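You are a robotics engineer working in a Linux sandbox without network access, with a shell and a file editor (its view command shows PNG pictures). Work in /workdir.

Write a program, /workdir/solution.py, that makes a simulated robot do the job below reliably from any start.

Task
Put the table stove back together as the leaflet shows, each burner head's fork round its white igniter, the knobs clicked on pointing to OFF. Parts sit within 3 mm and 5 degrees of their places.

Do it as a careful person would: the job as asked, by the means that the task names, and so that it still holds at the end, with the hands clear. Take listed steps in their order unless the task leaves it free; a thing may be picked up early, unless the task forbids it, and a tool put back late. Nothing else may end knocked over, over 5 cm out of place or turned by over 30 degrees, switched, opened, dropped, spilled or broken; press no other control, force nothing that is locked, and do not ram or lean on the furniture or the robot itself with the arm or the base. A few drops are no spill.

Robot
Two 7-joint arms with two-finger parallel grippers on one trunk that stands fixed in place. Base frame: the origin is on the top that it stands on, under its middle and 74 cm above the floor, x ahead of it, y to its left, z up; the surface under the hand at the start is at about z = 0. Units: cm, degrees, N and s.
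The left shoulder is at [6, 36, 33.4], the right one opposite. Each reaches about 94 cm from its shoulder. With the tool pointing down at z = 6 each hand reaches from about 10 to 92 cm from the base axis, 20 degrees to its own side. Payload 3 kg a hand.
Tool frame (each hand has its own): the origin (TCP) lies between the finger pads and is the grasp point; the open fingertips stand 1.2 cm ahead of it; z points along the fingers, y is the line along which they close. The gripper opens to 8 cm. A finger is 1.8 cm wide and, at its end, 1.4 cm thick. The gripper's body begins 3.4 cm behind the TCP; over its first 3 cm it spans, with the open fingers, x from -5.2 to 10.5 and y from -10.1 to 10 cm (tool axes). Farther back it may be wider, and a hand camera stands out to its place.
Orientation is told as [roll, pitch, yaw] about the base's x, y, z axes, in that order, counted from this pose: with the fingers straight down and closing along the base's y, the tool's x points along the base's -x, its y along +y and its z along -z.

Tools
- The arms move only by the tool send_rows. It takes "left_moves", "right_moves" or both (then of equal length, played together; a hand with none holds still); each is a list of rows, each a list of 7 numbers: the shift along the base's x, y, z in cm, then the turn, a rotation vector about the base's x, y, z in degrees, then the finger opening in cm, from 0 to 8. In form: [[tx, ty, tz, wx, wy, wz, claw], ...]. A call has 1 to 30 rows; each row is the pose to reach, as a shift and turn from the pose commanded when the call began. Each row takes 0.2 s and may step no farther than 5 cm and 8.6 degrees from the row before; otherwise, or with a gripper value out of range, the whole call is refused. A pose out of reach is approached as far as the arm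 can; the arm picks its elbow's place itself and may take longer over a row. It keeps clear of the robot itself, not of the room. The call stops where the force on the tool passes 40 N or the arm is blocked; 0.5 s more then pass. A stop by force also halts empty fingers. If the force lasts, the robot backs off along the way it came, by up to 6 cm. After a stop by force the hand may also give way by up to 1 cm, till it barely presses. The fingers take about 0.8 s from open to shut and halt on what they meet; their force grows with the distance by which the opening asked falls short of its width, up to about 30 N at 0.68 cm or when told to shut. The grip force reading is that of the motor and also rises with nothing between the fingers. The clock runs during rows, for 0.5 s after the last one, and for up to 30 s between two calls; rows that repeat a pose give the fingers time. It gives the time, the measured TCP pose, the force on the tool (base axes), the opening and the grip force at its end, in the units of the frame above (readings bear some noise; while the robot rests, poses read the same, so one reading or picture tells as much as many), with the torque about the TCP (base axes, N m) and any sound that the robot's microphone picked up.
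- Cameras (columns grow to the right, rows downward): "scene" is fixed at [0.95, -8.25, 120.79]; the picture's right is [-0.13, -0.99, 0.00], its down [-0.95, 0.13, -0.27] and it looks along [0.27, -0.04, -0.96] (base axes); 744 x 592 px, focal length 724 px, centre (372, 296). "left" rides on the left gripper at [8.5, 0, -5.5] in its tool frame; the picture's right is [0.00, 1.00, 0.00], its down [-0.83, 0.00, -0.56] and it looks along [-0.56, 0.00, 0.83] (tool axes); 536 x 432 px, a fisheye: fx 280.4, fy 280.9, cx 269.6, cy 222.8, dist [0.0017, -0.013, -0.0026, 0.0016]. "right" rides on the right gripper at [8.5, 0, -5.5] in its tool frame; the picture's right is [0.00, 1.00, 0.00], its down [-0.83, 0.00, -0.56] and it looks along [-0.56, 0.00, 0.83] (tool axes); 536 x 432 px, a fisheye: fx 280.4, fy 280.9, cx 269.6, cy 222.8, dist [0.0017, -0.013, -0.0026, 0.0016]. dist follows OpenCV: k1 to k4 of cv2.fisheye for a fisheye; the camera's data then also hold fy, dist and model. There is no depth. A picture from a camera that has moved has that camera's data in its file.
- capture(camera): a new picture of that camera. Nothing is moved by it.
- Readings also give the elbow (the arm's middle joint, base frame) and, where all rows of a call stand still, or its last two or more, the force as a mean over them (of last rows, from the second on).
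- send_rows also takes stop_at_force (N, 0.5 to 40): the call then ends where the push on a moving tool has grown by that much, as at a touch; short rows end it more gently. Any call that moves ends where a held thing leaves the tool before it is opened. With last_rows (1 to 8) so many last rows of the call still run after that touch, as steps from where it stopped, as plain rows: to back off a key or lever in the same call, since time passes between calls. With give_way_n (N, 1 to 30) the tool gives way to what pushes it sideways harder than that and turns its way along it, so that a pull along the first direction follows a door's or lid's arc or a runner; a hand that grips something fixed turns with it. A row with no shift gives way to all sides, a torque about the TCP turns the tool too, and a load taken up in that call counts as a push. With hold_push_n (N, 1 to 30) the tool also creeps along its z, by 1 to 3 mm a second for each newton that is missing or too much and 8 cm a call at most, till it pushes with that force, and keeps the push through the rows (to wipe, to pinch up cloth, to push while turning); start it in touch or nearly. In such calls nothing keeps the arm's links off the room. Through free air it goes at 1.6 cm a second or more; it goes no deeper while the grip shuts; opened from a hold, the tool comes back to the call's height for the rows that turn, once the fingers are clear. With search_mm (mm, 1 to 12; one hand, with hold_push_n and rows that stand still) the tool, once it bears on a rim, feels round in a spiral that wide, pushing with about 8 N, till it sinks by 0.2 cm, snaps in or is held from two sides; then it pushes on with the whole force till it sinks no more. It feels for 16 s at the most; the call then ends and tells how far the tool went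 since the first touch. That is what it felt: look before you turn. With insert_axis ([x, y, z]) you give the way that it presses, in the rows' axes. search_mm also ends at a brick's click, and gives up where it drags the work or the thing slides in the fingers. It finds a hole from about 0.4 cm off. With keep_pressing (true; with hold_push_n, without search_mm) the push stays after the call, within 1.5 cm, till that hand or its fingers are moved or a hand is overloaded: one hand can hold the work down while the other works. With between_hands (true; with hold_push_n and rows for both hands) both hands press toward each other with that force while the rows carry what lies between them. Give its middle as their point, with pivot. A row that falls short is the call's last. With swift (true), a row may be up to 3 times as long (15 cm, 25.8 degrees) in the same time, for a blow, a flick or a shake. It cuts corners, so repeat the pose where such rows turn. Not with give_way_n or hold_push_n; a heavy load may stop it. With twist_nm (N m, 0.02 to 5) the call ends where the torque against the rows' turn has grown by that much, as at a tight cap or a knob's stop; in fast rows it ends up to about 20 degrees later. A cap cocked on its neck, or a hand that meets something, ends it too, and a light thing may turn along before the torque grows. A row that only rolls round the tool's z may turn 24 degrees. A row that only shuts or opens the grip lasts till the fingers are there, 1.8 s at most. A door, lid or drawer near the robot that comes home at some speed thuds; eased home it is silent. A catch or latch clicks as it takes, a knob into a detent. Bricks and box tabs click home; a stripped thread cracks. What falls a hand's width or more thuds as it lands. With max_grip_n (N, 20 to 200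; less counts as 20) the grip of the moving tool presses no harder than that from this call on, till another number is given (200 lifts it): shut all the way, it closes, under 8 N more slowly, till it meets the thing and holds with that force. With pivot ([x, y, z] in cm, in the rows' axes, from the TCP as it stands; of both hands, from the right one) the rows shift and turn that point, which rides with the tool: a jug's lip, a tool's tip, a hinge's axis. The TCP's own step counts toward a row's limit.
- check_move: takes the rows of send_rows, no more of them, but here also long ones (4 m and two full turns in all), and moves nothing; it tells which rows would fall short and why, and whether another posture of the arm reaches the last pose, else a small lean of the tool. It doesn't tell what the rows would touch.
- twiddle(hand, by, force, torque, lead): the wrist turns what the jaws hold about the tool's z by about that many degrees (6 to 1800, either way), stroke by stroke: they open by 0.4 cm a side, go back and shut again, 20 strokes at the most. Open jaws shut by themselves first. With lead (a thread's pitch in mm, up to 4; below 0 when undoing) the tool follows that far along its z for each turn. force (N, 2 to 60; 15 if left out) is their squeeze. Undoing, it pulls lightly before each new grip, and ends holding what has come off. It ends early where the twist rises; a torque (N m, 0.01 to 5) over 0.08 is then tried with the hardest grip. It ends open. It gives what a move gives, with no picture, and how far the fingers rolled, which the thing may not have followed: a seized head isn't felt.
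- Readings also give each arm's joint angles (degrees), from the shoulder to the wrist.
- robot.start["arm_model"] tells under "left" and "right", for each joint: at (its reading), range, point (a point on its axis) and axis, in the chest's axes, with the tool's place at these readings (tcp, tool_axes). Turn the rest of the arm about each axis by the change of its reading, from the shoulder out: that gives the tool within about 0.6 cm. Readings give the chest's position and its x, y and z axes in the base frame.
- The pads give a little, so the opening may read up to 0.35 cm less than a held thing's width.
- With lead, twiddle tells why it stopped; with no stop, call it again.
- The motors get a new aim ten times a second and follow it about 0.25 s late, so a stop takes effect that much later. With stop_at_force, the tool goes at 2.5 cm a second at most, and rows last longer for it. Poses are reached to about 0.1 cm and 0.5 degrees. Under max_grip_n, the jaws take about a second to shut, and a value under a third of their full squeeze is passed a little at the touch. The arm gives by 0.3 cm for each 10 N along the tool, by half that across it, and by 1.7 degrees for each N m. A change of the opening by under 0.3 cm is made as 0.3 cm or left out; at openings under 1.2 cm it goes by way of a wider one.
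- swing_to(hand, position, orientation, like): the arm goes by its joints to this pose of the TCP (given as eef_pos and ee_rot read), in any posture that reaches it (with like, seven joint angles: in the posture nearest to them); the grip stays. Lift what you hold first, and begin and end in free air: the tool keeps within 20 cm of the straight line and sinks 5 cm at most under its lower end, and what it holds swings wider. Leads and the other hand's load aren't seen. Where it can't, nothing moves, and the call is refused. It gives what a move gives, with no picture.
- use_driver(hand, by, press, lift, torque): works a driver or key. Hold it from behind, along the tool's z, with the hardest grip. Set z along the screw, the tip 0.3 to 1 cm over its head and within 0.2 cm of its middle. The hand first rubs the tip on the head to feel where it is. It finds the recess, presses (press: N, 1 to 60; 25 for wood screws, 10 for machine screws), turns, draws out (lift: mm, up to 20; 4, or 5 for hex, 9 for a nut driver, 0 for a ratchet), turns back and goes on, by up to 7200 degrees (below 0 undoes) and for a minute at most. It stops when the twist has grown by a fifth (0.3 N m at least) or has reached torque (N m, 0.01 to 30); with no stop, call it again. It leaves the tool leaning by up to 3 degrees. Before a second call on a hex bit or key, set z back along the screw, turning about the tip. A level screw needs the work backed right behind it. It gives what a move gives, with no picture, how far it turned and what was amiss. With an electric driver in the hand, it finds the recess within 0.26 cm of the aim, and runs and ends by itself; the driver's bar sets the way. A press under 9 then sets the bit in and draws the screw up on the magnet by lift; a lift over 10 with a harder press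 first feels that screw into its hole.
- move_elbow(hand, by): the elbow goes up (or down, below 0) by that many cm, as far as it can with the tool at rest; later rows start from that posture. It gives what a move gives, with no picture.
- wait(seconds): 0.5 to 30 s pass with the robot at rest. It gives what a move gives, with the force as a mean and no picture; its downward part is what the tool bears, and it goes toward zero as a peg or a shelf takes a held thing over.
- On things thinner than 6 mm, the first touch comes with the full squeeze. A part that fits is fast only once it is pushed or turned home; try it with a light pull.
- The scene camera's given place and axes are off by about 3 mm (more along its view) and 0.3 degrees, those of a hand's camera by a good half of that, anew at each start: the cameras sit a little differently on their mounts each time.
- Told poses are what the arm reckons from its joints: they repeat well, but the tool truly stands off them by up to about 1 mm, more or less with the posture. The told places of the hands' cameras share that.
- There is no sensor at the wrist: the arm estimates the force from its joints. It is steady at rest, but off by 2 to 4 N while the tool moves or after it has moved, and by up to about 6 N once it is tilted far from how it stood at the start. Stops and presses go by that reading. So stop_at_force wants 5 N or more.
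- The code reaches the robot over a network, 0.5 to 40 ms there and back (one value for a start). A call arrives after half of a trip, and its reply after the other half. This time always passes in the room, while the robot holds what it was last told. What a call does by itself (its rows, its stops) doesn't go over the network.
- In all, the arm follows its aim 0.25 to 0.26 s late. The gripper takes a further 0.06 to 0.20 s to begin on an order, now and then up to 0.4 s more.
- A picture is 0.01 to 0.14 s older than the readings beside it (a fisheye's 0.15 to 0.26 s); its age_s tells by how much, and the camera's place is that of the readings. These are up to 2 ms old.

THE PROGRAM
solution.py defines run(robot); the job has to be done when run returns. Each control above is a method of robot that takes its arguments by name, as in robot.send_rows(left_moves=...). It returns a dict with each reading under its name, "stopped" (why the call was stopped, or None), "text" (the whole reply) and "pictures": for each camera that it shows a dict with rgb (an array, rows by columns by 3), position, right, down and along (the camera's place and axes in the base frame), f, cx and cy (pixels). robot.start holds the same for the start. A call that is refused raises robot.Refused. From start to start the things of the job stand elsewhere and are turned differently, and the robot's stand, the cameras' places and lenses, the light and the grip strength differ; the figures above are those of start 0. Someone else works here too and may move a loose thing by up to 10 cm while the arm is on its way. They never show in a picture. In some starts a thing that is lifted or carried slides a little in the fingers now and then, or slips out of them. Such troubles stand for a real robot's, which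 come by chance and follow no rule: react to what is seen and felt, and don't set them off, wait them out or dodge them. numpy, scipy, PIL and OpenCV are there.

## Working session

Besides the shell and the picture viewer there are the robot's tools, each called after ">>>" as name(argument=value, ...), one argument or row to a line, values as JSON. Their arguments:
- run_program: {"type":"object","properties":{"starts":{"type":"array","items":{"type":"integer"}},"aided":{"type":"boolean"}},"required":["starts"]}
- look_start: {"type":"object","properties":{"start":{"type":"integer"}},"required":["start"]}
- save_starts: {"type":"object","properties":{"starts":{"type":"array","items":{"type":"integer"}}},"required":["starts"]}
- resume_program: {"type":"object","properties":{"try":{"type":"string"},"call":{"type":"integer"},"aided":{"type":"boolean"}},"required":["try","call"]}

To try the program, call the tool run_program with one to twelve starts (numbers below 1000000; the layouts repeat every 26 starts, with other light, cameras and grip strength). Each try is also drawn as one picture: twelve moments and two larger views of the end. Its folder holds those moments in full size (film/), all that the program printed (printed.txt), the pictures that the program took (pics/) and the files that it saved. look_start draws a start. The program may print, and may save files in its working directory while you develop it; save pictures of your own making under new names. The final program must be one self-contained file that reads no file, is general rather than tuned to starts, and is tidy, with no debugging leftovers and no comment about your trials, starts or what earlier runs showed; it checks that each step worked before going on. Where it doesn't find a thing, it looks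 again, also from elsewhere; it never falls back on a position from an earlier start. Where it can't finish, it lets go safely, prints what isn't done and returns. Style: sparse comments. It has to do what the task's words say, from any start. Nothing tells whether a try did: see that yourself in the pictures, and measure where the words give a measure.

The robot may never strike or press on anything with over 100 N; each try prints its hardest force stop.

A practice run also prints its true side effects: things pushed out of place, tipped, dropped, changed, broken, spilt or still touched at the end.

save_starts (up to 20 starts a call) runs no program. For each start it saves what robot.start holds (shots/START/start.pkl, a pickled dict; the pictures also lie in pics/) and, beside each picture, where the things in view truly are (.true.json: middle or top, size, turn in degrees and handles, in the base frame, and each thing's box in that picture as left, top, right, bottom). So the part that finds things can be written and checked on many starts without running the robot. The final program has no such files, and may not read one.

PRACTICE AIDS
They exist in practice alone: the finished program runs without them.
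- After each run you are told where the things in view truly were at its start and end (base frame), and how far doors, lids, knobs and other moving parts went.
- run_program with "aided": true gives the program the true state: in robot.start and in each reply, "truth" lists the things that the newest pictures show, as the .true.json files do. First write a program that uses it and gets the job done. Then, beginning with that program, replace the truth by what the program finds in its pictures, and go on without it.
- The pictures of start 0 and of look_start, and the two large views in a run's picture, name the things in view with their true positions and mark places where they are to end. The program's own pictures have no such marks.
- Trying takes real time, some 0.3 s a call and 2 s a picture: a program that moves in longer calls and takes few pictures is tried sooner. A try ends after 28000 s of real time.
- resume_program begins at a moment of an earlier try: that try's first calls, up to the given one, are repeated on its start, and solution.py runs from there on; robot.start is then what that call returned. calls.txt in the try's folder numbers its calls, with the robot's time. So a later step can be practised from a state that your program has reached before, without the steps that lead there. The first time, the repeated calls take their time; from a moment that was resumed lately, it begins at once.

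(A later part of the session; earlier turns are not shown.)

```bash
cd /workdir; ls; ls dev runs; cat dev/p1_base.py; cat dev/p3_arm.py
```

```text
dev
pics
runs
shots
solution.py
start0
dev:
cam.py
kin0.py
layouts.py
lib0.py
mont.py
p1_base.py
p3_arm.py

runs:
003_start1
004_start1
005_start1
006_start3
007_start3
"""Put the table stove together in the leaflet's order. Units: cm, degrees, N."""
import cv2
import numpy as np
from scipy.optimize import least_squares
from scipy.spatial.transform import Rotation

DOWN = np.diag([-1.0, 1.0, -1.0, 1.0])
UP = np.array([0.0, 0.0, 1.0])
TIP = 1.2


class Trouble(Exception):
    """A step did not work out."""


# ---------------------------------------------------------------- geometry

def about(axis, angle):
    c, s = np.cos(np.radians(angle)), np.sin(np.radians(angle))
    i, j = (axis + 1) % 3, (axis + 2) % 3
    m = np.zeros(np.shape(c) + (3, 3))
    m[..., axis, axis], m[..., i, i], m[..., j, j], m[..., j, i], m[..., i, j] = 1, c, c, s, -s
    return m


def frame(place=(0, 0, 0), turn=None):
    t = np.eye(4)
    t[:3, 3] = place
    if turn is not None:
        t[:3, :3] = turn
    return t


def flat(x, y, z=0.0, yaw=0.0):
    return frame((x, y, z), about(2, yaw))


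def hand_pose(x, y, z, yaw=0.0, lean=0.0):
    return frame((x, y, z), about(2, yaw) @ about(1, -lean)) @ DOWN


def raised(t, height):
    return flat(0, 0, height) @ t


def apply(t, points):
    return np.asarray(points, float) @ t[:3, :3].T + t[:3, 3]


def inverse(t):
    return frame(-t[:3, 3] @ t[:3, :3], t[:3, :3].T)


def nudge(v):
    return frame(v[:3], Rotation.from_rotvec(v[3:6], degrees=True).as_matrix())


def turn_vector(m):
    return Rotation.from_matrix(m[:3, :3]).as_rotvec(degrees=True)


def yaw_of(t):
    return np.degrees(np.arctan2(t[1, 0], t[0, 0]))


def tilt_of(t):
    return np.degrees(np.arccos(min(1.0, t[2, 2])))


def wrap(angle, period=360):
    return (angle + period / 2) % period - period / 2


def norm(v):
    return np.linalg.norm(v, axis=-1)


def unit(v):
    return v / (norm(v)[..., None] + 1e-12)


def dot(a, b):
    return (a * b).sum(-1)


def apart(a, b):
    return norm(a[:2, 3] - b[:2, 3])


def circle(radius, z, count):
    a = np.arange(count) * 2 * np.pi / count
    return np.stack([radius * np.cos(a), radius * np.sin(a), np.full(count, float(z))], 1)


# ---------------------------------------------------------------- arms and room

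UPPER, FORE, CRANK, WRIST, HAND = 31.6, 38.4, 8.25, 8.8, 20.7
PARKED = np.array([0, -35, 0, 125, 0, 90, 0.0])
JOINT_WEIGHT = np.array([1.0, 1.3, 0.8, 1.0, 0.5, 0.6, 0.25])

# Balls (x, y, z, radius) that cover each link of the right arm; the left arm is its mirror image.
FOOT = [(0, 0, -31, 7.3), (0, 0, -26, 6.3), (0, 0, -21, 5.8), (-8, 3, -30, 6.5), (-8, -3, -30, 6.5)]
LINKS = [
    [(0, 0, -16, 5.8), (0, -1, -11, 5.8), (0, -4, -5, 5.8), (0, -7.4, 0, 5.6), (0, -2, 0, 5.6)],
    [(0, 7.4, 0, 5.6), (0, 2, 0, 5.6), (0, 4, 6, 5.8), (0, 1, 12, 5.8), (0, 0, 18, 5.7)],
    [(-8.3, 0, -9, 5.7), (-5, 2, -5, 5.8), (0, 5.6, 0, 5.6), (0, 1, 0, 5.6)],
    [(0, -5.6, 0, 5.6), (-4, -2, 5, 5.8), (-8.3, 0, 10, 5.7)],
    [(0, 0, -23, 5.7), (0, 4, -18, 5), (0, 7.5, -13, 3.5), (0, 8.5, -7, 3.9), (0, 8.3, 0, 4.9), (0, 4, 0, 4.9)],
    [(0, -1, 0, 4.9), (-4.5, 0, 0, 4.8), (-8.8, 0, -4, 4.6), (-8.8, 0, 1, 4.6)],
    [(0, 0, -15, 4.6), (0, 0, -12, 4.4), (0, 7.3, -13, 2.8), (0, -7.3, -13, 2.8),
     (-3.9, 0, -5.2, 1.6), (-3.9, 0, -7.4, 1.6), (9, 0, -6.4, 2), (5.5, 0, -8, 1.3)]
    + [(0, y, z, r) for y in np.linspace(-8.2, 8.2, 7) for z, r in ((-5.7, 2.5), (-9.2, 2.9))],
]
MAST = np.array([(0, 0, 2.5, 5.4), (4.6, 0, 9.9, 2.9), (0, 0, 9.5, 3.6), (-5, 0, 10, 3.5), (-9, 0, 10, 3.5),
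                 (-14, 0, 90, 12)] + [(3.6 - 0.27 * z, 0, z, 2.8) for z in range(14, 84, 5)])


def finger_balls(gap):
    return np.array([(x, side * (gap / 2 + y), z, r) for side in (1, -1)
                     for x, y, z, r in ((0.35, 0.7, 0.45, 0.8), (-0.35, 0.7, 0.45, 0.8), (0, 1.1, -0.9, 1.15),
                                        (0, 2, -2.4, 1.4))])


def ball_gaps(a, b):
    """Distances between the surfaces of balls a (..., n, 4) and b (..., m, 4)."""
    p, q = a[..., :3], b[..., :3]
    square = dot(p, p)[..., :, None] + dot(q, q)[..., None, :] - 2 * p @ np.swapaxes(q, -1, -2)
    return np.sqrt(np.maximum(square, 0)) - a[..., :, None, 3] - b[..., None, :, 3]


def outside(*excess):
    """Signed distance from a body, given by how far a point lies beyond each pair of its faces."""
    e = np.stack(np.broadcast_arrays(*excess), -1)
    return norm(np.maximum(e, 0)) + np.minimum(e.max(-1), 0)


class Arm:
    """Kinematics. Postures q are in the right arm's sense of turning; q * sign are the readings."""

    def __init__(self, start, name):
        model = start["arm_model"][name]
        self.name = name
        self.shoulder = np.add(model["point"][0], start["chest position"])
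        self.side = np.sign(self.shoulder[1])
        self.sign = np.where(np.arange(7) % 2, 1.0, np.sign(model["axis"][0][2]))
        limits = np.sort(np.array(model["range"]) * self.sign[:, None], 1)
        self.low, self.high = limits[:, 0] + 2, limits[:, 1] - 2
        self.links = [np.array(link, float) * (1, -self.side, 1, 1) for link in LINKS]
        self.foot = np.array(FOOT, float) + np.append(self.shoulder, 0)

    def chain(self, q):
        turns = [about(2, q[..., 0])]
        for i in range(1, 7):
            turns.append(turns[-1] @ about(2 - i % 2, q[..., i]))
        elbow = self.shoulder + turns[2] @ (CRANK, 0, UPPER)
        wrist = elbow + turns[3] @ (-CRANK, 0, FORE)
        tool = wrist + turns[5] @ (-WRIST, 0, HAND)
        return [self.shoulder + 0 * elbow] * 2 + [elbow, elbow, wrist, wrist, tool], turns

    def tool(self, q):
        places, turns = self.chain(q)
        return frame(places[6], turns[6])

    def balls(self, q, extra):
        places, turns = self.chain(q)
        out = []
        for place, turn, link in zip(places, turns, self.links[:6] + [np.vstack([self.links[6], extra])]):
            p = place[..., None, :] + link[:, :3] @ np.swapaxes(turn, -1, -2)
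            out.append(np.concatenate([p, np.broadcast_to(link[:, 3:], p.shape[:-1] + (1,))], -1))
        return np.concatenate(out, -2)

    def postures(self, pose, step=2.0):
        """All postures that reach a pose, the last joint being stepped through its range."""
        def angle(a, b, axis):
            return np.arctan2(dot(np.cross(a, b), axis), dot(a, b))

        last = np.arange(self.low[6] + 0.01, self.high[6], step)
        sixth = pose[:3, :3] @ about(2, -last)
        z, axis6 = pose[:3, 2], sixth[:, :, 1]
        d = pose[:3, 3] - HAND * z + WRIST * sixth[:, :, 0] - self.shoulder
        l1, l2 = np.hypot(UPPER, CRANK), np.hypot(FORE, CRANK)
        found = []
        with np.errstate(invalid="ignore", divide="ignore"):
            bend = (np.arccos((dot(d, d) - l1 ** 2 - l2 ** 2) / (2 * l1 * l2))
                    + np.arctan2(CRANK, UPPER) + np.arctan2(CRANK, FORE))[:, None]
            rise = np.arctan2(CRANK + FORE * np.sin(bend) - CRANK * np.cos(bend),
                              UPPER + FORE * np.cos(bend) + CRANK * np.sin(bend))
            d = unit(d)
            across = axis6 - dot(axis6, d)[:, None] * d
            c = (dot(axis6, d) / norm(across))[:, None] / np.tan(bend - rise)
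            for way in (1, -1):
                n = c * unit(across) + way * np.sqrt(1 - c * c) * np.cross(d, unit(across))
                upper = np.cos(rise) * d + np.sin(rise) * n
                fore = np.cos(bend - rise) * d - np.sin(bend - rise) * n
                axis4 = np.cross(n, d)
                for lean in (1, -1):
                    first = np.arctan2(lean * upper[:, 1], lean * upper[:, 0])
                    axis2 = np.stack([-np.sin(first), np.cos(first), 0 * first], 1)
                    found.append(np.degrees(np.stack(
                        [first, lean * np.arccos(upper[:, 2]), angle(axis2, axis4, upper), bend[:, 0],
                         angle(axis4, axis6, fore), angle(fore, z, axis6), np.radians(last)], 1)))
            q = np.concatenate(found)
            return q[((q > self.low) & (q < self.high)).all(1)]

    def awkwardness(self, q):
        slack = np.minimum(q - self.low, self.high - q)
        return (((np.maximum(0, 1 - slack / (12, 12, 12, 5, 12, 12, 15))) ** 2).sum(-1) * 2
                + (q[..., 2] / 60) ** 2 + np.abs(q[..., 4]) / 90 + (np.maximum(0, 50 - q[..., 3]) / 12) ** 2)


class Space:
    """What one arm, with its fingers and its load, has to keep clear of."""
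    SELF, WALL, THING = 2.0, 0.8, 0.3

    def __init__(self, arm, others, sides, stove, posts, extra):
        self.arm, self.sides, self.stove, self.extra = arm, sides, stove, extra
        self.others = np.vstack([MAST, others])
        self.posts = np.array(list(posts) + [(0, 0, 1, 0)], float)
        self.ends = np.cumsum([len(link) for link in arm.links])

    def clearances(self, q):
        """Room to spare from the own shoulder, the rest of the robot, the walls, the stove and the parts."""
        balls = self.arm.balls(q, self.extra)
        moving, hand = balls[..., self.ends[0]:, :], balls[..., self.ends[3] + 2:, :]
        body = balls[..., self.ends[3] + 2:self.ends[6], :]
        own = np.minimum(ball_gaps(hand, balls[..., :self.ends[1], :]).min((-1, -2)),
                         ball_gaps(hand, self.arm.foot).min((-1, -2)))
        robot = ball_gaps(moving, self.others).min((-1, -2))
        y, r = moving[..., 1], moving[..., 3]
        walls = (np.minimum(y - self.sides[0], self.sides[1] - y) - r).min(-1)
        x, y, z, r = np.moveaxis(hand, -1, 0)
        posts = outside(np.hypot(x[..., None] - self.posts[:, 0], y[..., None] - self.posts[:, 1]) - self.posts[:, 2],
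                        z[..., None] - self.posts[:, 3])
        things = np.minimum((posts.min(-1) - r).min(-1), (body[..., 2] - body[..., 3]).min(-1))
        if self.stove is None:
            stove = (z - r - 18).min(-1)
        else:
            x, y, z = np.moveaxis(apply(inverse(self.stove), hand[..., :3]), -1, 0)
            box = outside(abs(x) - STOVE_X, abs(y) - STOVE_Y, z - TOP)
            leaflet = np.minimum(outside((STOVE_X + 1 + 0.6 * z - x) / 1.17, abs(y) - 26, z - 27.5), 34 - x)
            stove = (np.minimum(box, leaflet) - r).min(-1)
        return np.stack([own - self.SELF, robot - self.SELF, walls - self.WALL, stove - self.THING,
                         things - self.THING], -1)

    def cost(self, q):
        room = self.clearances(q)
        tight = (np.maximum(0, 1 - room / (2.5, 2.5, 2.5, 1.2, 1.2)) ** 2).sum(-1)
        return np.where(room.min(-1) > 0, self.arm.awkwardness(q) + 2 * tight, np.inf)

    def reach(self, poses, near=None):
        """The best run of like postures through neighbouring poses, and its cost."""
        runs, total = None, None
        for pose in poses:
            q = self.arm.postures(pose)
            if len(q) and runs is None:
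                total = self.arm.awkwardness(q)
                if near is not None:
                    total = total + norm((q - near) * JOINT_WEIGHT) / 60
                keep = np.argsort(total)[:60:2] if len(q) > 30 else np.arange(len(q))
                runs, total = q[keep, None], total[keep] - self.arm.awkwardness(q[keep])
            elif len(q):
                jump = norm((runs[:, -1, None] - q) * JOINT_WEIGHT)
                runs = np.concatenate([runs, q[jump.argmin(1), None]], 1)
                total = total + np.where(jump.min(1) < 25, (jump.min(1) / 25) ** 2, np.inf)
            else:
                return None, np.inf
            total = total + self.cost(runs[:, -1]) / len(poses)
            runs, total = runs[np.isfinite(total)], total[np.isfinite(total)]
            if not len(runs):
                return None, np.inf
        return runs[total.argmin()], total.min()

    def passable(self, a, b, least, lean):
        q = np.linspace(a, b, int(np.abs(b - a).max() / 1.5) + 2)
        places, turns = self.arm.chain(q)
        height = places[6][:, 2]
        return ((self.clearances(q) > least).all() and -turns[6][:, 2, 2].max() > np.cos(np.radians(lean))
                and height.min() > min(height[0], height[-1]) - 3 and height.max() < max(height[0], height[-1]) + 4)

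    def relax(self, path, cruise):
        """Pull a path taut, clear of everything, with the tool upright and near the cruising height."""
        def faults(q):
            places, turns = self.arm.chain(q)
            return np.concatenate([np.maximum(0, 2.5 - self.clearances(q)) * 12, turns[6][..., :2, 2] * 45,
                                   (places[6][..., 2:] - cruise[:, None]) * 0.8], -1)

        def energy(p):
            return (faults(p[1:-1]) ** 2).sum() + ((np.diff(p, axis=0) * JOINT_WEIGHT) ** 2).sum()

        n = len(path) - 2
        spring = np.kron(2 * np.eye(n) - np.eye(n, k=1) - np.eye(n, k=-1), np.diag(JOINT_WEIGHT ** 2))
        damping, best = 0.3, energy(path)
        for _ in range(30):
            f = faults(path[1:-1] + np.vstack([np.zeros(7), 0.2 * np.eye(7)])[:, None])
            slope = np.moveaxis(f[1:] - f[0], 0, 1) / 0.2
            pull = (slope @ f[0][..., None])[..., 0] - np.diff(path, 2, axis=0) * JOINT_WEIGHT ** 2
            stiff = spring.copy()
            for i in range(n):
                stiff[7 * i:7 * i + 7, 7 * i:7 * i + 7] += slope[i] @ slope[i].T
            trial = path.copy()
            trial[1:-1] -= np.linalg.solve(stiff + damping * np.eye(7 * n), pull.ravel()).reshape(n, 7)
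            trial[1:-1] = np.clip(trial[1:-1], self.arm.low, self.arm.high)
            now = energy(trial)
            if 0 <= best - now < 0.002 * best:
                break
            path, best, damping = (trial, now, damping / 2) if now < best else (path, best, damping * 5 + 0.1)
        return path

    def route(self, a, b, lean):
        """Postures to swing through from a to b, or None."""
        ends = self.clearances(np.array([a, b])).min(0)
        tools = [self.arm.tool(a), self.arm.tool(b)]
        lean += max(tilt_of(t @ DOWN) for t in tools)
        roomy, least = np.minimum(ends - 0.3, 1.2), np.minimum(ends - 0.3, 0)
        if self.passable(a, b, roomy, lean):
            return [b]
        chance = np.random.default_rng(0)
        n = int(np.clip(np.abs((b - a) * JOINT_WEIGHT).max() / 5, 8, 22))
        for attempt in range(10):
            via = (a + b) / 2 + chance.normal(size=7) * min(attempt, 4) * (8, 8, 8, 8, 15, 10, 20)
            via = np.clip(via, self.arm.low, self.arm.high)
            path = np.vstack([np.linspace(a, via, n // 2 + 1), np.linspace(via, b, n // 2 + 1)[1:]])
            cruise = np.linspace(tools[0][2, 3], tools[1][2, 3], len(path))[1:-1] + min(attempt, 4) * 1.5
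            path = self.relax(path, cruise)
            allowed = lean + 3 * attempt
            if all(self.passable(p, q, least, allowed) for p, q in zip(path, path[1:])):
                stops, i = [], 0
                while i < len(path) - 1:
                    i = next((j for j in range(len(path) - 1, i + 1, -1) if self.passable(
                        path[i], path[j], np.minimum(self.clearances(path[i:j + 1]).min(0) - 0.3, 1.2).clip(least),
                        allowed)), i + 1)
                    stops.append(path[i])
                return stops
        return None
```

```bash
cd /workdir; cat solution.py; head -c 9000 runs/007_start3/printed.txt
```

```text
"""Put the table stove together in the leaflet's order. Units: cm, degrees, N."""
import cv2
import numpy as np
from scipy.optimize import least_squares
from scipy.spatial.transform import Rotation

DOWN = np.diag([-1.0, 1.0, -1.0, 1.0])
UP = np.array([0.0, 0.0, 1.0])
TIP = 1.2


class Trouble(Exception):
    """A step did not work out."""


# ---------------------------------------------------------------- geometry

def about(axis, angle):
    c, s = np.cos(np.radians(angle)), np.sin(np.radians(angle))
    i, j = (axis + 1) % 3, (axis + 2) % 3
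    m = np.zeros(np.shape(c) + (3, 3))
    m[..., axis, axis], m[..., i, i], m[..., j, j], m[..., j, i], m[..., i, j] = 1, c, c, s, -s
    return m


def frame(place=(0, 0, 0), turn=None):
    t = np.eye(4)
    t[:3, 3] = place
    if turn is not None:
        t[:3, :3] = turn
    return t


def flat(x, y, z=0.0, yaw=0.0):
    return frame((x, y, z), about(2, yaw))


def hand_pose(x, y, z, yaw=0.0, lean=0.0):
    return frame((x, y, z), about(2, yaw) @ about(1, -lean)) @ DOWN


def raised(t, height):
    return flat(0, 0, height) @ t


def apply(t, points):
    return np.asarray(points, float) @ t[:3, :3].T + t[:3, 3]


def inverse(t):
    return frame(-t[:3, 3] @ t[:3, :3], t[:3, :3].T)


def nudge(v):
    return frame(v[:3], Rotation.from_rotvec(v[3:6], degrees=True).as_matrix())


def turn_vector(m):
    return Rotation.from_matrix(m[:3, :3]).as_rotvec(degrees=True)


def yaw_of(t):
    return np.degrees(np.arctan2(t[1, 0], t[0, 0]))


def tilt_of(t):
    return np.degrees(np.arccos(min(1.0, t[2, 2])))


def wrap(angle, period=360):
    return (angle + period / 2) % period - period / 2


def norm(v):
    return np.linalg.norm(v, axis=-1)


def unit(v):
    return v / (norm(v)[..., None] + 1e-12)


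def dot(a, b):
    return (a * b).sum(-1)


def apart(a, b):
    return norm(a[:2, 3] - b[:2, 3])


def circle(radius, z, count):
    a = np.arange(count) * 2 * np.pi / count
    return np.stack([radius * np.cos(a), radius * np.sin(a), np.full(count, float(z))], 1)


# ---------------------------------------------------------------- arms and room

UPPER, FORE, CRANK, WRIST, HAND = 31.6, 38.4, 8.25, 8.8, 20.7
PARKED = np.array([0, -35, 0, 125, 0, 90, 0.0])
JOINT_WEIGHT = np.array([1.0, 1.3, 0.8, 1.0, 0.5, 0.6, 0.25])

# Balls (x, y, z, radius) that cover each link of the right arm; the left arm is its mirror image.
FOOT = [(0, 0, -31, 7.3), (0, 0, -26, 6.3), (0, 0, -21, 5.8), (-8, 3, -30, 6.5), (-8, -3, -30, 6.5)]
LINKS = [
    [(0, 0, -16, 5.8), (0, -1, -11, 5.8), (0, -4, -5, 5.8), (0, -7.4, 0, 5.6), (0, -2, 0, 5.6)],
    [(0, 7.4, 0, 5.6), (0, 2, 0, 5.6), (0, 4, 6, 5.8), (0, 1, 12, 5.8), (0, 0, 18, 5.7)],
    [(-8.3, 0, -9, 5.7), (-5, 2, -5, 5.8), (0, 5.6, 0, 5.6), (0, 1, 0, 5.6)],
    [(0, -5.6, 0, 5.6), (-4, -2, 5, 5.8), (-8.3, 0, 10, 5.7)],
    [(0, 0, -23, 5.7), (0, 4, -18, 5), (0, 7.5, -13, 3.5), (0, 8.5, -7, 3.9), (0, 8.3, 0, 4.9), (0, 4, 0, 4.9)],
    [(0, -1, 0, 4.9), (-4.5, 0, 0, 4.8), (-8.8, 0, -4, 4.6), (-8.8, 0, 1, 4.6)],
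    [(0, 0, -15, 4.6), (0, 0, -12, 4.4), (0, 7.3, -13, 2.8), (0, -7.3, -13, 2.8),
     (-3.9, 0, -5.2, 1.6), (-3.9, 0, -7.4, 1.6), (9, 0, -6.4, 2), (5.5, 0, -8, 1.3)]
    + [(0, y, z, r) for y in np.linspace(-8.2, 8.2, 7) for z, r in ((-5.7, 2.5), (-9.2, 2.9))],
]
MAST = np.array([(0, 0, 2.5, 5.4), (4.6, 0, 9.9, 2.9), (0, 0, 9.5, 3.6), (-5, 0, 10, 3.5), (-9, 0, 10, 3.5),
                 (-14, 0, 90, 12)] + [(3.6 - 0.27 * z, 0, z, 2.8) for z in range(14, 84, 5)])


def finger_balls(gap):
    return np.array([(x, side * (gap / 2 + y), z, r) for side in (1, -1)
                     for x, y, z, r in ((0.35, 0.7, 0.45, 0.8), (-0.35, 0.7, 0.45, 0.8), (0, 1.1, -0.9, 1.15),
                                        (0, 2, -2.4, 1.4))])


def ball_gaps(a, b):
    """Distances between the surfaces of balls a (..., n, 4) and b (..., m, 4)."""
    p, q = a[..., :3], b[..., :3]
    square = dot(p, p)[..., :, None] + dot(q, q)[..., None, :] - 2 * p @ np.swapaxes(q, -1, -2)
    return np.sqrt(np.maximum(square, 0)) - a[..., :, None, 3] - b[..., None, :, 3]


def outside(*excess):
    """Signed distance from a body, given by how far a point lies beyond each pair of its faces."""
    e = np.stack(np.broadcast_arrays(*excess), -1)
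    return norm(np.maximum(e, 0)) + np.minimum(e.max(-1), 0)


class Arm:
    """Kinematics. Postures q are in the right arm's sense of turning; q * sign are the readings."""

    def __init__(self, start, name):
        model = start["arm_model"][name]
        self.name = name
        self.shoulder = np.add(model["point"][0], start["chest position"])
        self.side = np.sign(self.shoulder[1])
        self.sign = np.where(np.arange(7) % 2, 1.0, np.sign(model["axis"][0][2]))
        limits = np.sort(np.array(model["range"]) * self.sign[:, None], 1)
        self.low, self.high = limits[:, 0] + 2, limits[:, 1] - 2
        self.links = [np.array(link, float) * (1, -self.side, 1, 1) for link in LINKS]
        self.foot = np.array(FOOT, float) + np.append(self.shoulder, 0)

    def chain(self, q):
        turns = [about(2, q[..., 0])]
        for i in range(1, 7):
            turns.append(turns[-1] @ about(2 - i % 2, q[..., i]))
        elbow = self.shoulder + turns[2] @ (CRANK, 0, UPPER)
        wrist = elbow + turns[3] @ (-CRANK, 0, FORE)
        tool = wrist + turns[5] @ (-WRIST, 0, HAND)
        return [self.shoulder + 0 * elbow] * 2 + [elbow, elbow, wrist, wrist, tool], turns

    def tool(self, q):
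        places, turns = self.chain(q)
        return frame(places[6], turns[6])

    def balls(self, q, extra):
        places, turns = self.chain(q)
        out = []
        for place, turn, link in zip(places, turns, self.links[:6] + [np.vstack([self.links[6], extra])]):
            p = place[..., None, :] + link[:, :3] @ np.swapaxes(turn, -1, -2)
            out.append(np.concatenate([p, np.broadcast_to(link[:, 3:], p.shape[:-1] + (1,))], -1))
        return np.concatenate(out, -2)

    def postures(self, pose, step=2.0):
        """All postures that reach a pose, the last joint being stepped through its range."""
        def angle(a, b, axis):
            return np.arctan2(dot(np.cross(a, b), axis), dot(a, b))

        last = np.arange(self.low[6] + 0.01, self.high[6], step)
        sixth = pose[:3, :3] @ about(2, -last)
        z, axis6 = pose[:3, 2], sixth[:, :, 1]
        d = pose[:3, 3] - HAND * z + WRIST * sixth[:, :, 0] - self.shoulder
        l1, l2 = np.hypot(UPPER, CRANK), np.hypot(FORE, CRANK)
        found = []
        with np.errstate(invalid="ignore", divide="ignore"):
            bend = (np.arccos((dot(d, d) - l1 ** 2 - l2 ** 2) / (2 * l1 * l2))
                    + np.arctan2(CRANK, UPPER) + np.arctan2(CRANK, FORE))[:, None]
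            rise = np.arctan2(CRANK + FORE * np.sin(bend) - CRANK * np.cos(bend),
                              UPPER + FORE * np.cos(bend) + CRANK * np.sin(bend))
            d = unit(d)
            across = axis6 - dot(axis6, d)[:, None] * d
            c = (dot(axis6, d) / norm(across))[:, None] / np.tan(bend - rise)
            for way in (1, -1):
                n = c * unit(across) + way * np.sqrt(1 - c * c) * np.cross(d, unit(across))
                upper = np.cos(rise) * d + np.sin(rise) * n
                fore = np.cos(bend - rise) * d - np.sin(bend - rise) * n
                axis4 = np.cross(n, d)
                for lean in (1, -1):
                    first = np.arctan2(lean * upper[:, 1], lean * upper[:, 0])
                    axis2 = np.stack([-np.sin(first), np.cos(first), 0 * first], 1)
                    found.append(np.degrees(np.stack(
                        [first, lean * np.arccos(upper[:, 2]), angle(axis2, axis4, upper), bend[:, 0],
                         angle(axis4, axis6, fore), angle(fore, z, axis6), np.radians(last)], 1)))
            q = np.concatenate(found)
            return q[((q > self.low) & (q < self.high)).all(1)]

    def awkwardness(self, q):
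        slack = np.minimum(q - self.low, self.high - q)
        return (((np.maximum(0, 1 - slack / (12, 12, 12, 5, 12, 12, 15))) ** 2).sum(-1) * 2
                + (q[..., 2] / 60) ** 2 + np.abs(q[..., 4]) / 90 + (np.maximum(0, 50 - q[..., 3]) / 12) ** 2)


class Space:
    """What one arm, with its fingers and its load, has to keep clear of."""
    SELF, WALL, THING = 2.0, 0.8, 0.3

    def __init__(self, arm, others, sides, stove, posts, extra):
        self.arm, self.sides, self.stove, self.extra = arm, sides, stove, extra
        self.others = np.vstack([MAST, others])
        self.posts = np.array(list(posts) + [(0, 0, 1, 0)], float)
        self.ends = np.cumsum([len(link) for link in arm.links])

    def clearances(self, q):
        """Room to spare from the own shoulder, the rest of the robot, the walls, the stove and the parts."""
        balls = self.arm.balls(q, self.extra)
        moving, hand = balls[..., self.ends[0]:, :], balls[..., self.ends[3] + 2:, :]
        body = balls[..., self.ends[3] + 2:self.ends[6], :]
        own = np.minimum(ball_gaps(hand, balls[..., :self.ends[1], :]).min((-1, -2)),
                         ball_gaps(hand, self.arm.foot).min((-1, -2)))
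        robot = ball_gaps(moving, self.others).min((-1, -2))
        y, r = moving[..., 1], moving[..., 3]
        walls = (np.minimum(y - self.sides[0], self.sides[1] - y) - r).min(-1)
        x, y, z, r = np.moveaxis(hand, -1, 0)
        posts = outside(np.hypot(x[..., None] - self.posts[:, 0], y[..., None] - self.posts[:, 1]) - self.posts[:, 2],
                        z[..., None] - self.posts[:, 3])
        things = np.minimum((posts.min(-1) - r).min(-1), (body[..., 2] - body[..., 3]).min(-1))
        if self.stove is None:
            stove = (z - r - 18).min(-1)
        else:
            x, y, z = np.moveaxis(apply(inverse(self.stove), hand[..., :3]), -1, 0)
            box = outside(abs(x) - STOVE_X, abs(y) - STOVE_Y, z - TOP)
            leaflet = np.minimum(outside((STOVE_X + 1 + 0.6 * z - x) / 1.17, abs(y) - 26, z - 27.5), 34 - x)
            stove = (np.minimum(box, leaflet) - r).min(-1)
        return np.stack([own - self.SELF, robot - self.SELF, walls - self.WALL, stove - self.THING,
                         things - self.THING], -1)

    def cost(self, q):
        room = self.clearances(q)
        tight = (np.maximum(0, 1 - room / (2.5, 2.5, 2.5, 1.2, 1.2)) ** 2).sum(-1)
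        return np.where(room.min(-1) > 0, self.arm.awkwardness(q) + 2 * tight, np.inf)

    def reach(self, poses, near=None):
        """The best run of like postures through neighbouring poses, and its cost."""
        runs, total = None, None
        for pose in poses:
            q = self.arm.postures(pose)
            if len(q) and runs is None:
                total = self.arm.awkwardness(q)
                if near is not None:
                    total = total + norm((q - near) * JOINT_WEIGHT) / 60
                keep = np.argsort(total)[:60:2] if len(q) > 30 else np.arange(len(q))
                runs, total = q[keep, None], total[keep] - self.arm.awkwardness(q[keep])
            elif len(q):
                jump = norm((runs[:, -1, None] - q) * JOINT_WEIGHT)
                runs = np.concatenate([runs, q[jump.argmin(1), None]], 1)
                total = total + np.where(jump.min(1) < 25, (jump.min(1) / 25) ** 2, np.inf)
            else:
                return None, np.inf
            total = total + self.cost(runs[:, -1]) / len(poses)
            runs, total = runs[np.isfinite(total)], total[np.isfinite(total)]
            if not len(runs):
                return None, np.inf
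        return runs[total.argmin()], total.min()

    def passable(self, a, b, least, lean):
        q = np.linspace(a, b, int(np.abs(b - a).max() / 1.5) + 2)
        places, turns = self.arm.chain(q)
        height = places[6][:, 2]
        return ((self.clearances(q) > least).all() and -turns[6][:, 2, 2].max() > np.cos(np.radians(lean))
                and height.min() > min(height[0], height[-1]) - 3 and height.max() < max(height[0], height[-1]) + 4)

    def relax(self, path, cruise):
        """Pull a path taut, clear of everything, with the tool upright and near the cruising height."""
        def faults(q):
            places, turns = self.arm.chain(q)
            return np.concatenate([np.maximum(0, 2.5 - self.clearances(q)) * 12, turns[6][..., :2, 2] * 45,
                                   (places[6][..., 2:] - cruise[:, None]) * 0.8], -1)

        def energy(p):
            return (faults(p[1:-1]) ** 2).sum() + ((np.diff(p, axis=0) * JOINT_WEIGHT) ** 2).sum()

        n = len(path) - 2
        spring = np.kron(2 * np.eye(n) - np.eye(n, k=1) - np.eye(n, k=-1), np.diag(JOINT_WEIGHT ** 2))
        damping, best = 0.3, energy(path)
        for _ in range(30):
            f = faults(path[1:-1] + np.vstack([np.zeros(7), 0.2 * np.eye(7)])[:, None])
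            slope = np.moveaxis(f[1:] - f[0], 0, 1) / 0.2
            pull = (slope @ f[0][..., None])[..., 0] - np.diff(path, 2, axis=0) * JOINT_WEIGHT ** 2
            stiff = spring.copy()
            for i in range(n):
                stiff[7 * i:7 * i + 7, 7 * i:7 * i + 7] += slope[i] @ slope[i].T
            trial = path.copy()
            trial[1:-1] -= np.linalg.solve(stiff + damping * np.eye(7 * n), pull.ravel()).reshape(n, 7)
            trial[1:-1] = np.clip(trial[1:-1], self.arm.low, self.arm.high)
            now = energy(trial)
            if 0 <= best - now < 0.002 * best:
                break
            path, best, damping = (trial, now, damping / 2) if now < best else (path, best, damping * 5 + 0.1)
        return path

    def route(self, a, b, lean):
        """Postures to swing through from a to b, or None."""
        ends = self.clearances(np.array([a, b])).min(0)
        tools = [self.arm.tool(a), self.arm.tool(b)]
        lean += max(tilt_of(t @ DOWN) for t in tools)
        roomy, least = np.minimum(ends - 0.3, 1.2), np.minimum(ends - 0.3, 0)
        if self.passable(a, b, roomy, lean):
            return [b]
        chance = np.random.default_rng(0)
        n = int(np.clip(np.abs((b - a) * JOINT_WEIGHT).max() / 5, 8, 22))
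        for attempt in range(10):
            via = (a + b) / 2 + chance.normal(size=7) * min(attempt, 4) * (8, 8, 8, 8, 15, 10, 20)
            via = np.clip(via, self.arm.low, self.arm.high)
            path = np.vstack([np.linspace(a, via, n // 2 + 1), np.linspace(via, b, n // 2 + 1)[1:]])
            cruise = np.linspace(tools[0][2, 3], tools[1][2, 3], len(path))[1:-1] + min(attempt, 4) * 1.5
            path = self.relax(path, cruise)
            allowed = lean + 3 * attempt
            if all(self.passable(p, q, least, allowed) for p, q in zip(path, path[1:])):
                stops, i = [], 0
                while i < len(path) - 1:
                    i = next((j for j in range(len(path) - 1, i + 1, -1) if self.passable(
                        path[i], path[j], np.minimum(self.clearances(path[i:j + 1]).min(0) - 0.3, 1.2).clip(least),
                        allowed)), i + 1)
                    stops.append(path[i])
                return stops
        return None


import re,pickle
STOVE_X,STOVE_Y,TOP=11,19,6
def run(robot):
    A={h:Arm(robot.start,h) for h in('left','right')}
    st={'r':robot.start}
    def pose(h): return frame(st['r'][h+'_eef_pos'],Rotation.from_euler('xyz',st['r'][h+'_ee_rot'],degrees=True).as_matrix())@DOWN
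    def now(h): return np.array(st['r'][h+'_joint angles'])*A[h].sign
    def swing(h,q):
        T=A[h].tool(q); e=Rotation.from_matrix((T@DOWN)[:3,:3]).as_euler('xyz',degrees=True)
        st['r']=robot.swing_to(hand=h,position=T[:3,3].tolist(),orientation=e.tolist(),like=(q*A[h].sign).tolist())
    def to(h,T):
        Q=A[h].postures(T); swing(h,Q[A[h].awkwardness(Q).argmin()])
    def row(h,T):
        P=pose(h); return (T[:3,3]-P[:3,3]).tolist()+turn_vector(T@inverse(P)).tolist()+[7.]
    out=[]
    def probe(h,a,b,tag):
        r=robot.check_move(**{h+'_moves':[row(h,a),row(h,b)]})
        out.append((h,a,b,tag,r['text'])); print(tag,r['text'][:150])
    swing('left',PARKED)
    for yaw in (180,150,120,90,0):
        to('right',hand_pose(26,5,14,yaw))
        for lean in ((0,15,30) if yaw else (0,-15,-30)):
            for z in ((1.6,6) if yaw in(180,0) else (1.6,)):
                probe('right',hand_pose(26,1,z,yaw,lean),hand_pose(3,1,z,yaw,lean),f'mast yaw{yaw} lean{lean} z{z}')
        if yaw in (90,0):
          for lean in (0,20):
            probe('right',hand_pose(30,1,30,yaw,lean),hand_pose(-5,1,30,yaw,lean),f'post yaw{yaw} lean{lean}')
    for ang in (90,110,135):
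        d=np.array([np.cos(np.radians(ang)),np.sin(np.radians(ang))]); 
        for rel in (0,-45,-90):
            to('right',hand_pose(26,5,14,ang+rel))
            for lean in ((0,20) if rel==0 else (0,)):
                probe('right',hand_pose(*((6,36)-22*d),1.6,ang+rel,lean),hand_pose(*((6,36)-5*d),1.6,ang+rel,lean),f'base ang{ang} rel{rel} lean{lean}')
    pickle.dump(out,open('out.pkl','wb'))
mast yaw180 lean0 z1.6 right hand would fall short: row 2 (row 2: the arm would meet the robot's body; short by 5.6 cm and 0.0 degrees; no clear posture reaches the last pos
mast yaw180 lean0 z6 right hand would fall short: row 2 (row 2: the arm would meet the robot's body; short by 4.0 cm and 0.0 degrees; no clear posture reaches the last pos
mast yaw180 lean15 z1.6 right hand would fall short: row 2 (row 2: the arm would meet the robot's body; short by 4.6 cm and 0.0 degrees; no clear posture reaches the last pos
mast yaw180 lean15 z6 right hand would fall short: row 2 (row 2: the arm would meet the robot's body; short by 3.2 cm and 0.0 degrees; no clear posture reaches the last pos
mast yaw180 lean30 z1.6 right hand would fall short: row 2 (row 2: the arm would meet the robot's body; short by 2.6 cm and 0.0 degrees; no clear posture reaches the last pos
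mast yaw180 lean30 z6 right hand would fall short: row 2 (row 2: the arm would meet the robot's body; short by 2.0 cm and 0.0 degrees; no clear posture reaches the last pos
mast yaw150 lean0 z1.6 right hand would fall short: row 2 (row 2: the arm would meet the robot's body; short by 5.0 cm and 0.0 degrees; no clear posture reaches the last pos
mast yaw150 lean15 z1.6 right hand would fall short: row 2 (row 2: the arm would meet the robot's body; short by 4.5 cm and 0.0 degrees; no clear posture reaches the last pos
mast yaw150 lean30 z1.6 right hand would fall short: row 2 (row 2: the arm would meet the robot's body; short by 4.2 cm and 0.0 degrees; no clear posture reaches the last pos
mast yaw120 lean0 z1.6 right hand would fall short: row 2 (row 2: the arm would meet the robot's body; short by 8.8 cm and 0.0 degrees; no clear posture reaches the last pos
mast yaw120 lean15 z1.6 right hand would fall short: row 2 (row 2: the arm would meet the robot's body; short by 7.9 cm and 0.0 degrees; no clear posture reaches the last pos
mast yaw120 lean30 z1.6 right hand would fall short: row 2 (row 2: the arm would meet the robot's body; short by 7.3 cm and 0.0 degrees; no clear posture reaches the last pos
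mast yaw90 lean0 z1.6 right hand would fall short: row 2 (row 2: the arm would meet the robot's body; short by 10.6 cm and 0.0 degrees; no clear posture reaches the last po
mast yaw90 lean15 z1.6 right hand would fall short: row 2 (row 2: the arm would meet the robot's body; short by 11.8 cm and 0.0 degrees; no clear posture reaches the last po
mast yaw90 lean30 z1.6 right hand would fall short: row 2 (row 2: the arm would meet the robot's body; short by 12.1 cm and 0.0 degrees; no clear posture reaches the last po
post yaw90 lean0 right hand would fall short: row 2 (row 2: the arm would meet the robot's body; short by 11.6 cm and 0.0 degrees; no clear posture reaches the last po
post yaw90 lean20 right hand would fall short: row 2 (row 2: the arm would meet the robot's body; short by 11.6 cm and 0.0 degrees; no clear posture reaches the last po
mast yaw0 lean0 z1.6 right hand would fall short: row 2 (row 2: the arm would meet the robot's body; short by 11.4 cm and 0.0 degrees; no clear posture reaches the last po
mast yaw0 lean0 z6 right hand would fall short: row 2 (row 2: the arm would meet the robot's body; short by 9.3 cm and 0.0 degrees; no clear posture reaches the last pos
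mast yaw0 lean-15 z1.6 right hand would fall short: row 2 (row 2: the arm would meet the robot's body; short by 8.5 cm and 0.0 degrees; no clear posture reaches the last pos
mast yaw0 lean-15 z6 right hand would fall short: row 2 (row 2: the arm would meet the robot's body; short by 6.6 cm and 0.0 degrees; no clear posture reaches the last pos
mast yaw0 lean-30 z1.6 right hand would fall short: row 2 (row 2: the arm would meet the robot's body; short by 4.7 cm and 0.0 degrees; no clear posture reaches the last pos
mast yaw0 lean-30 z6 right hand would fall short: row 2 (row 2: the arm would meet the robot's body; short by 3.7 cm and 0.0 degrees; no clear posture reaches the last pos
post yaw0 lean0 right hand would fall short: row 2 (row 2: the arm would meet the robot's body; short by 12.0 cm and 0.0 degrees; no clear posture reaches the last po
post yaw0 lean20 right hand would fall short: row 2 (row 2: the arm would meet the robot's body; short by 14.5 cm and 0.0 degrees; no clear posture reaches the last po
base ang90 rel0 lean0 right hand would fall short: row 2 (row 2: the arm would meet the other arm; short by 10.5 cm and 0.0 degrees; no clear posture reaches the last pose 
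base ang90 rel0 lean20 right hand would fall short: row 1, 2 (row 1: the arm would meet the robot's body; short by 1.1 cm and 1.0 degrees; no clear posture reaches the last 
base ang90 rel-45 lean0 right hand would fall short: row 2 (row 2: the arm would meet the robot's body; short by 12.9 cm and 0.0 degrees; no clear posture reaches the last po
base ang90 rel-90 lean0 right hand would fall short: row 1, 2 (row 1: the arm would meet the robot's body; short by 0.9 cm and 0.0 degrees; no clear posture reaches the last 
base ang110 rel0 lean0 right hand would fall short: row 2 (row 2: the arm would meet the robot's body; short by 10.6 cm and 0.0 degrees; no clear posture reaches the last po
base ang110 rel0 lean20 right hand would fall short: row 2 (row 2: the arm would meet the robot's body; short by 8.9 cm and 0.0 degrees; no clear posture reaches the last pos
base ang110 rel-45 lean0 right hand would fall short: row 2 (row 2: the arm would meet the robot's body; short by 11.7 cm and 0.0 degrees; no clear posture reaches the last po
base ang110 rel-90 lean0 right hand would fall short: row 2 (row 2: the arm would meet the robot's body; short by 15.9 cm and 0.0 degrees; no clear posture reaches the last po
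base ang135 rel0 lean0 right hand would fall short: row 2 (row 2: the arm would meet the robot's body; short by 10.8 cm and 0.0 degrees; no clear posture reaches the last po
base ang135 rel0 lean20 right hand would fall short: row 2 (row 2: the arm would meet the robot's body; short by 8.9 cm and 0.0 degrees; no clear posture reaches the last pos
base ang135 rel-45 lean0 right hand would fall short: row 2 (row 2: the arm would meet the robot's body; short by 11.8 cm and 0.0 degrees; no clear posture reaches the last po
base ang135 rel-90 lean0 right hand would fall short: row 2 (row 2: the arm would meet the robot's body; short by 15.9 cm and 0.0 degrees; no clear posture reaches the last po
```

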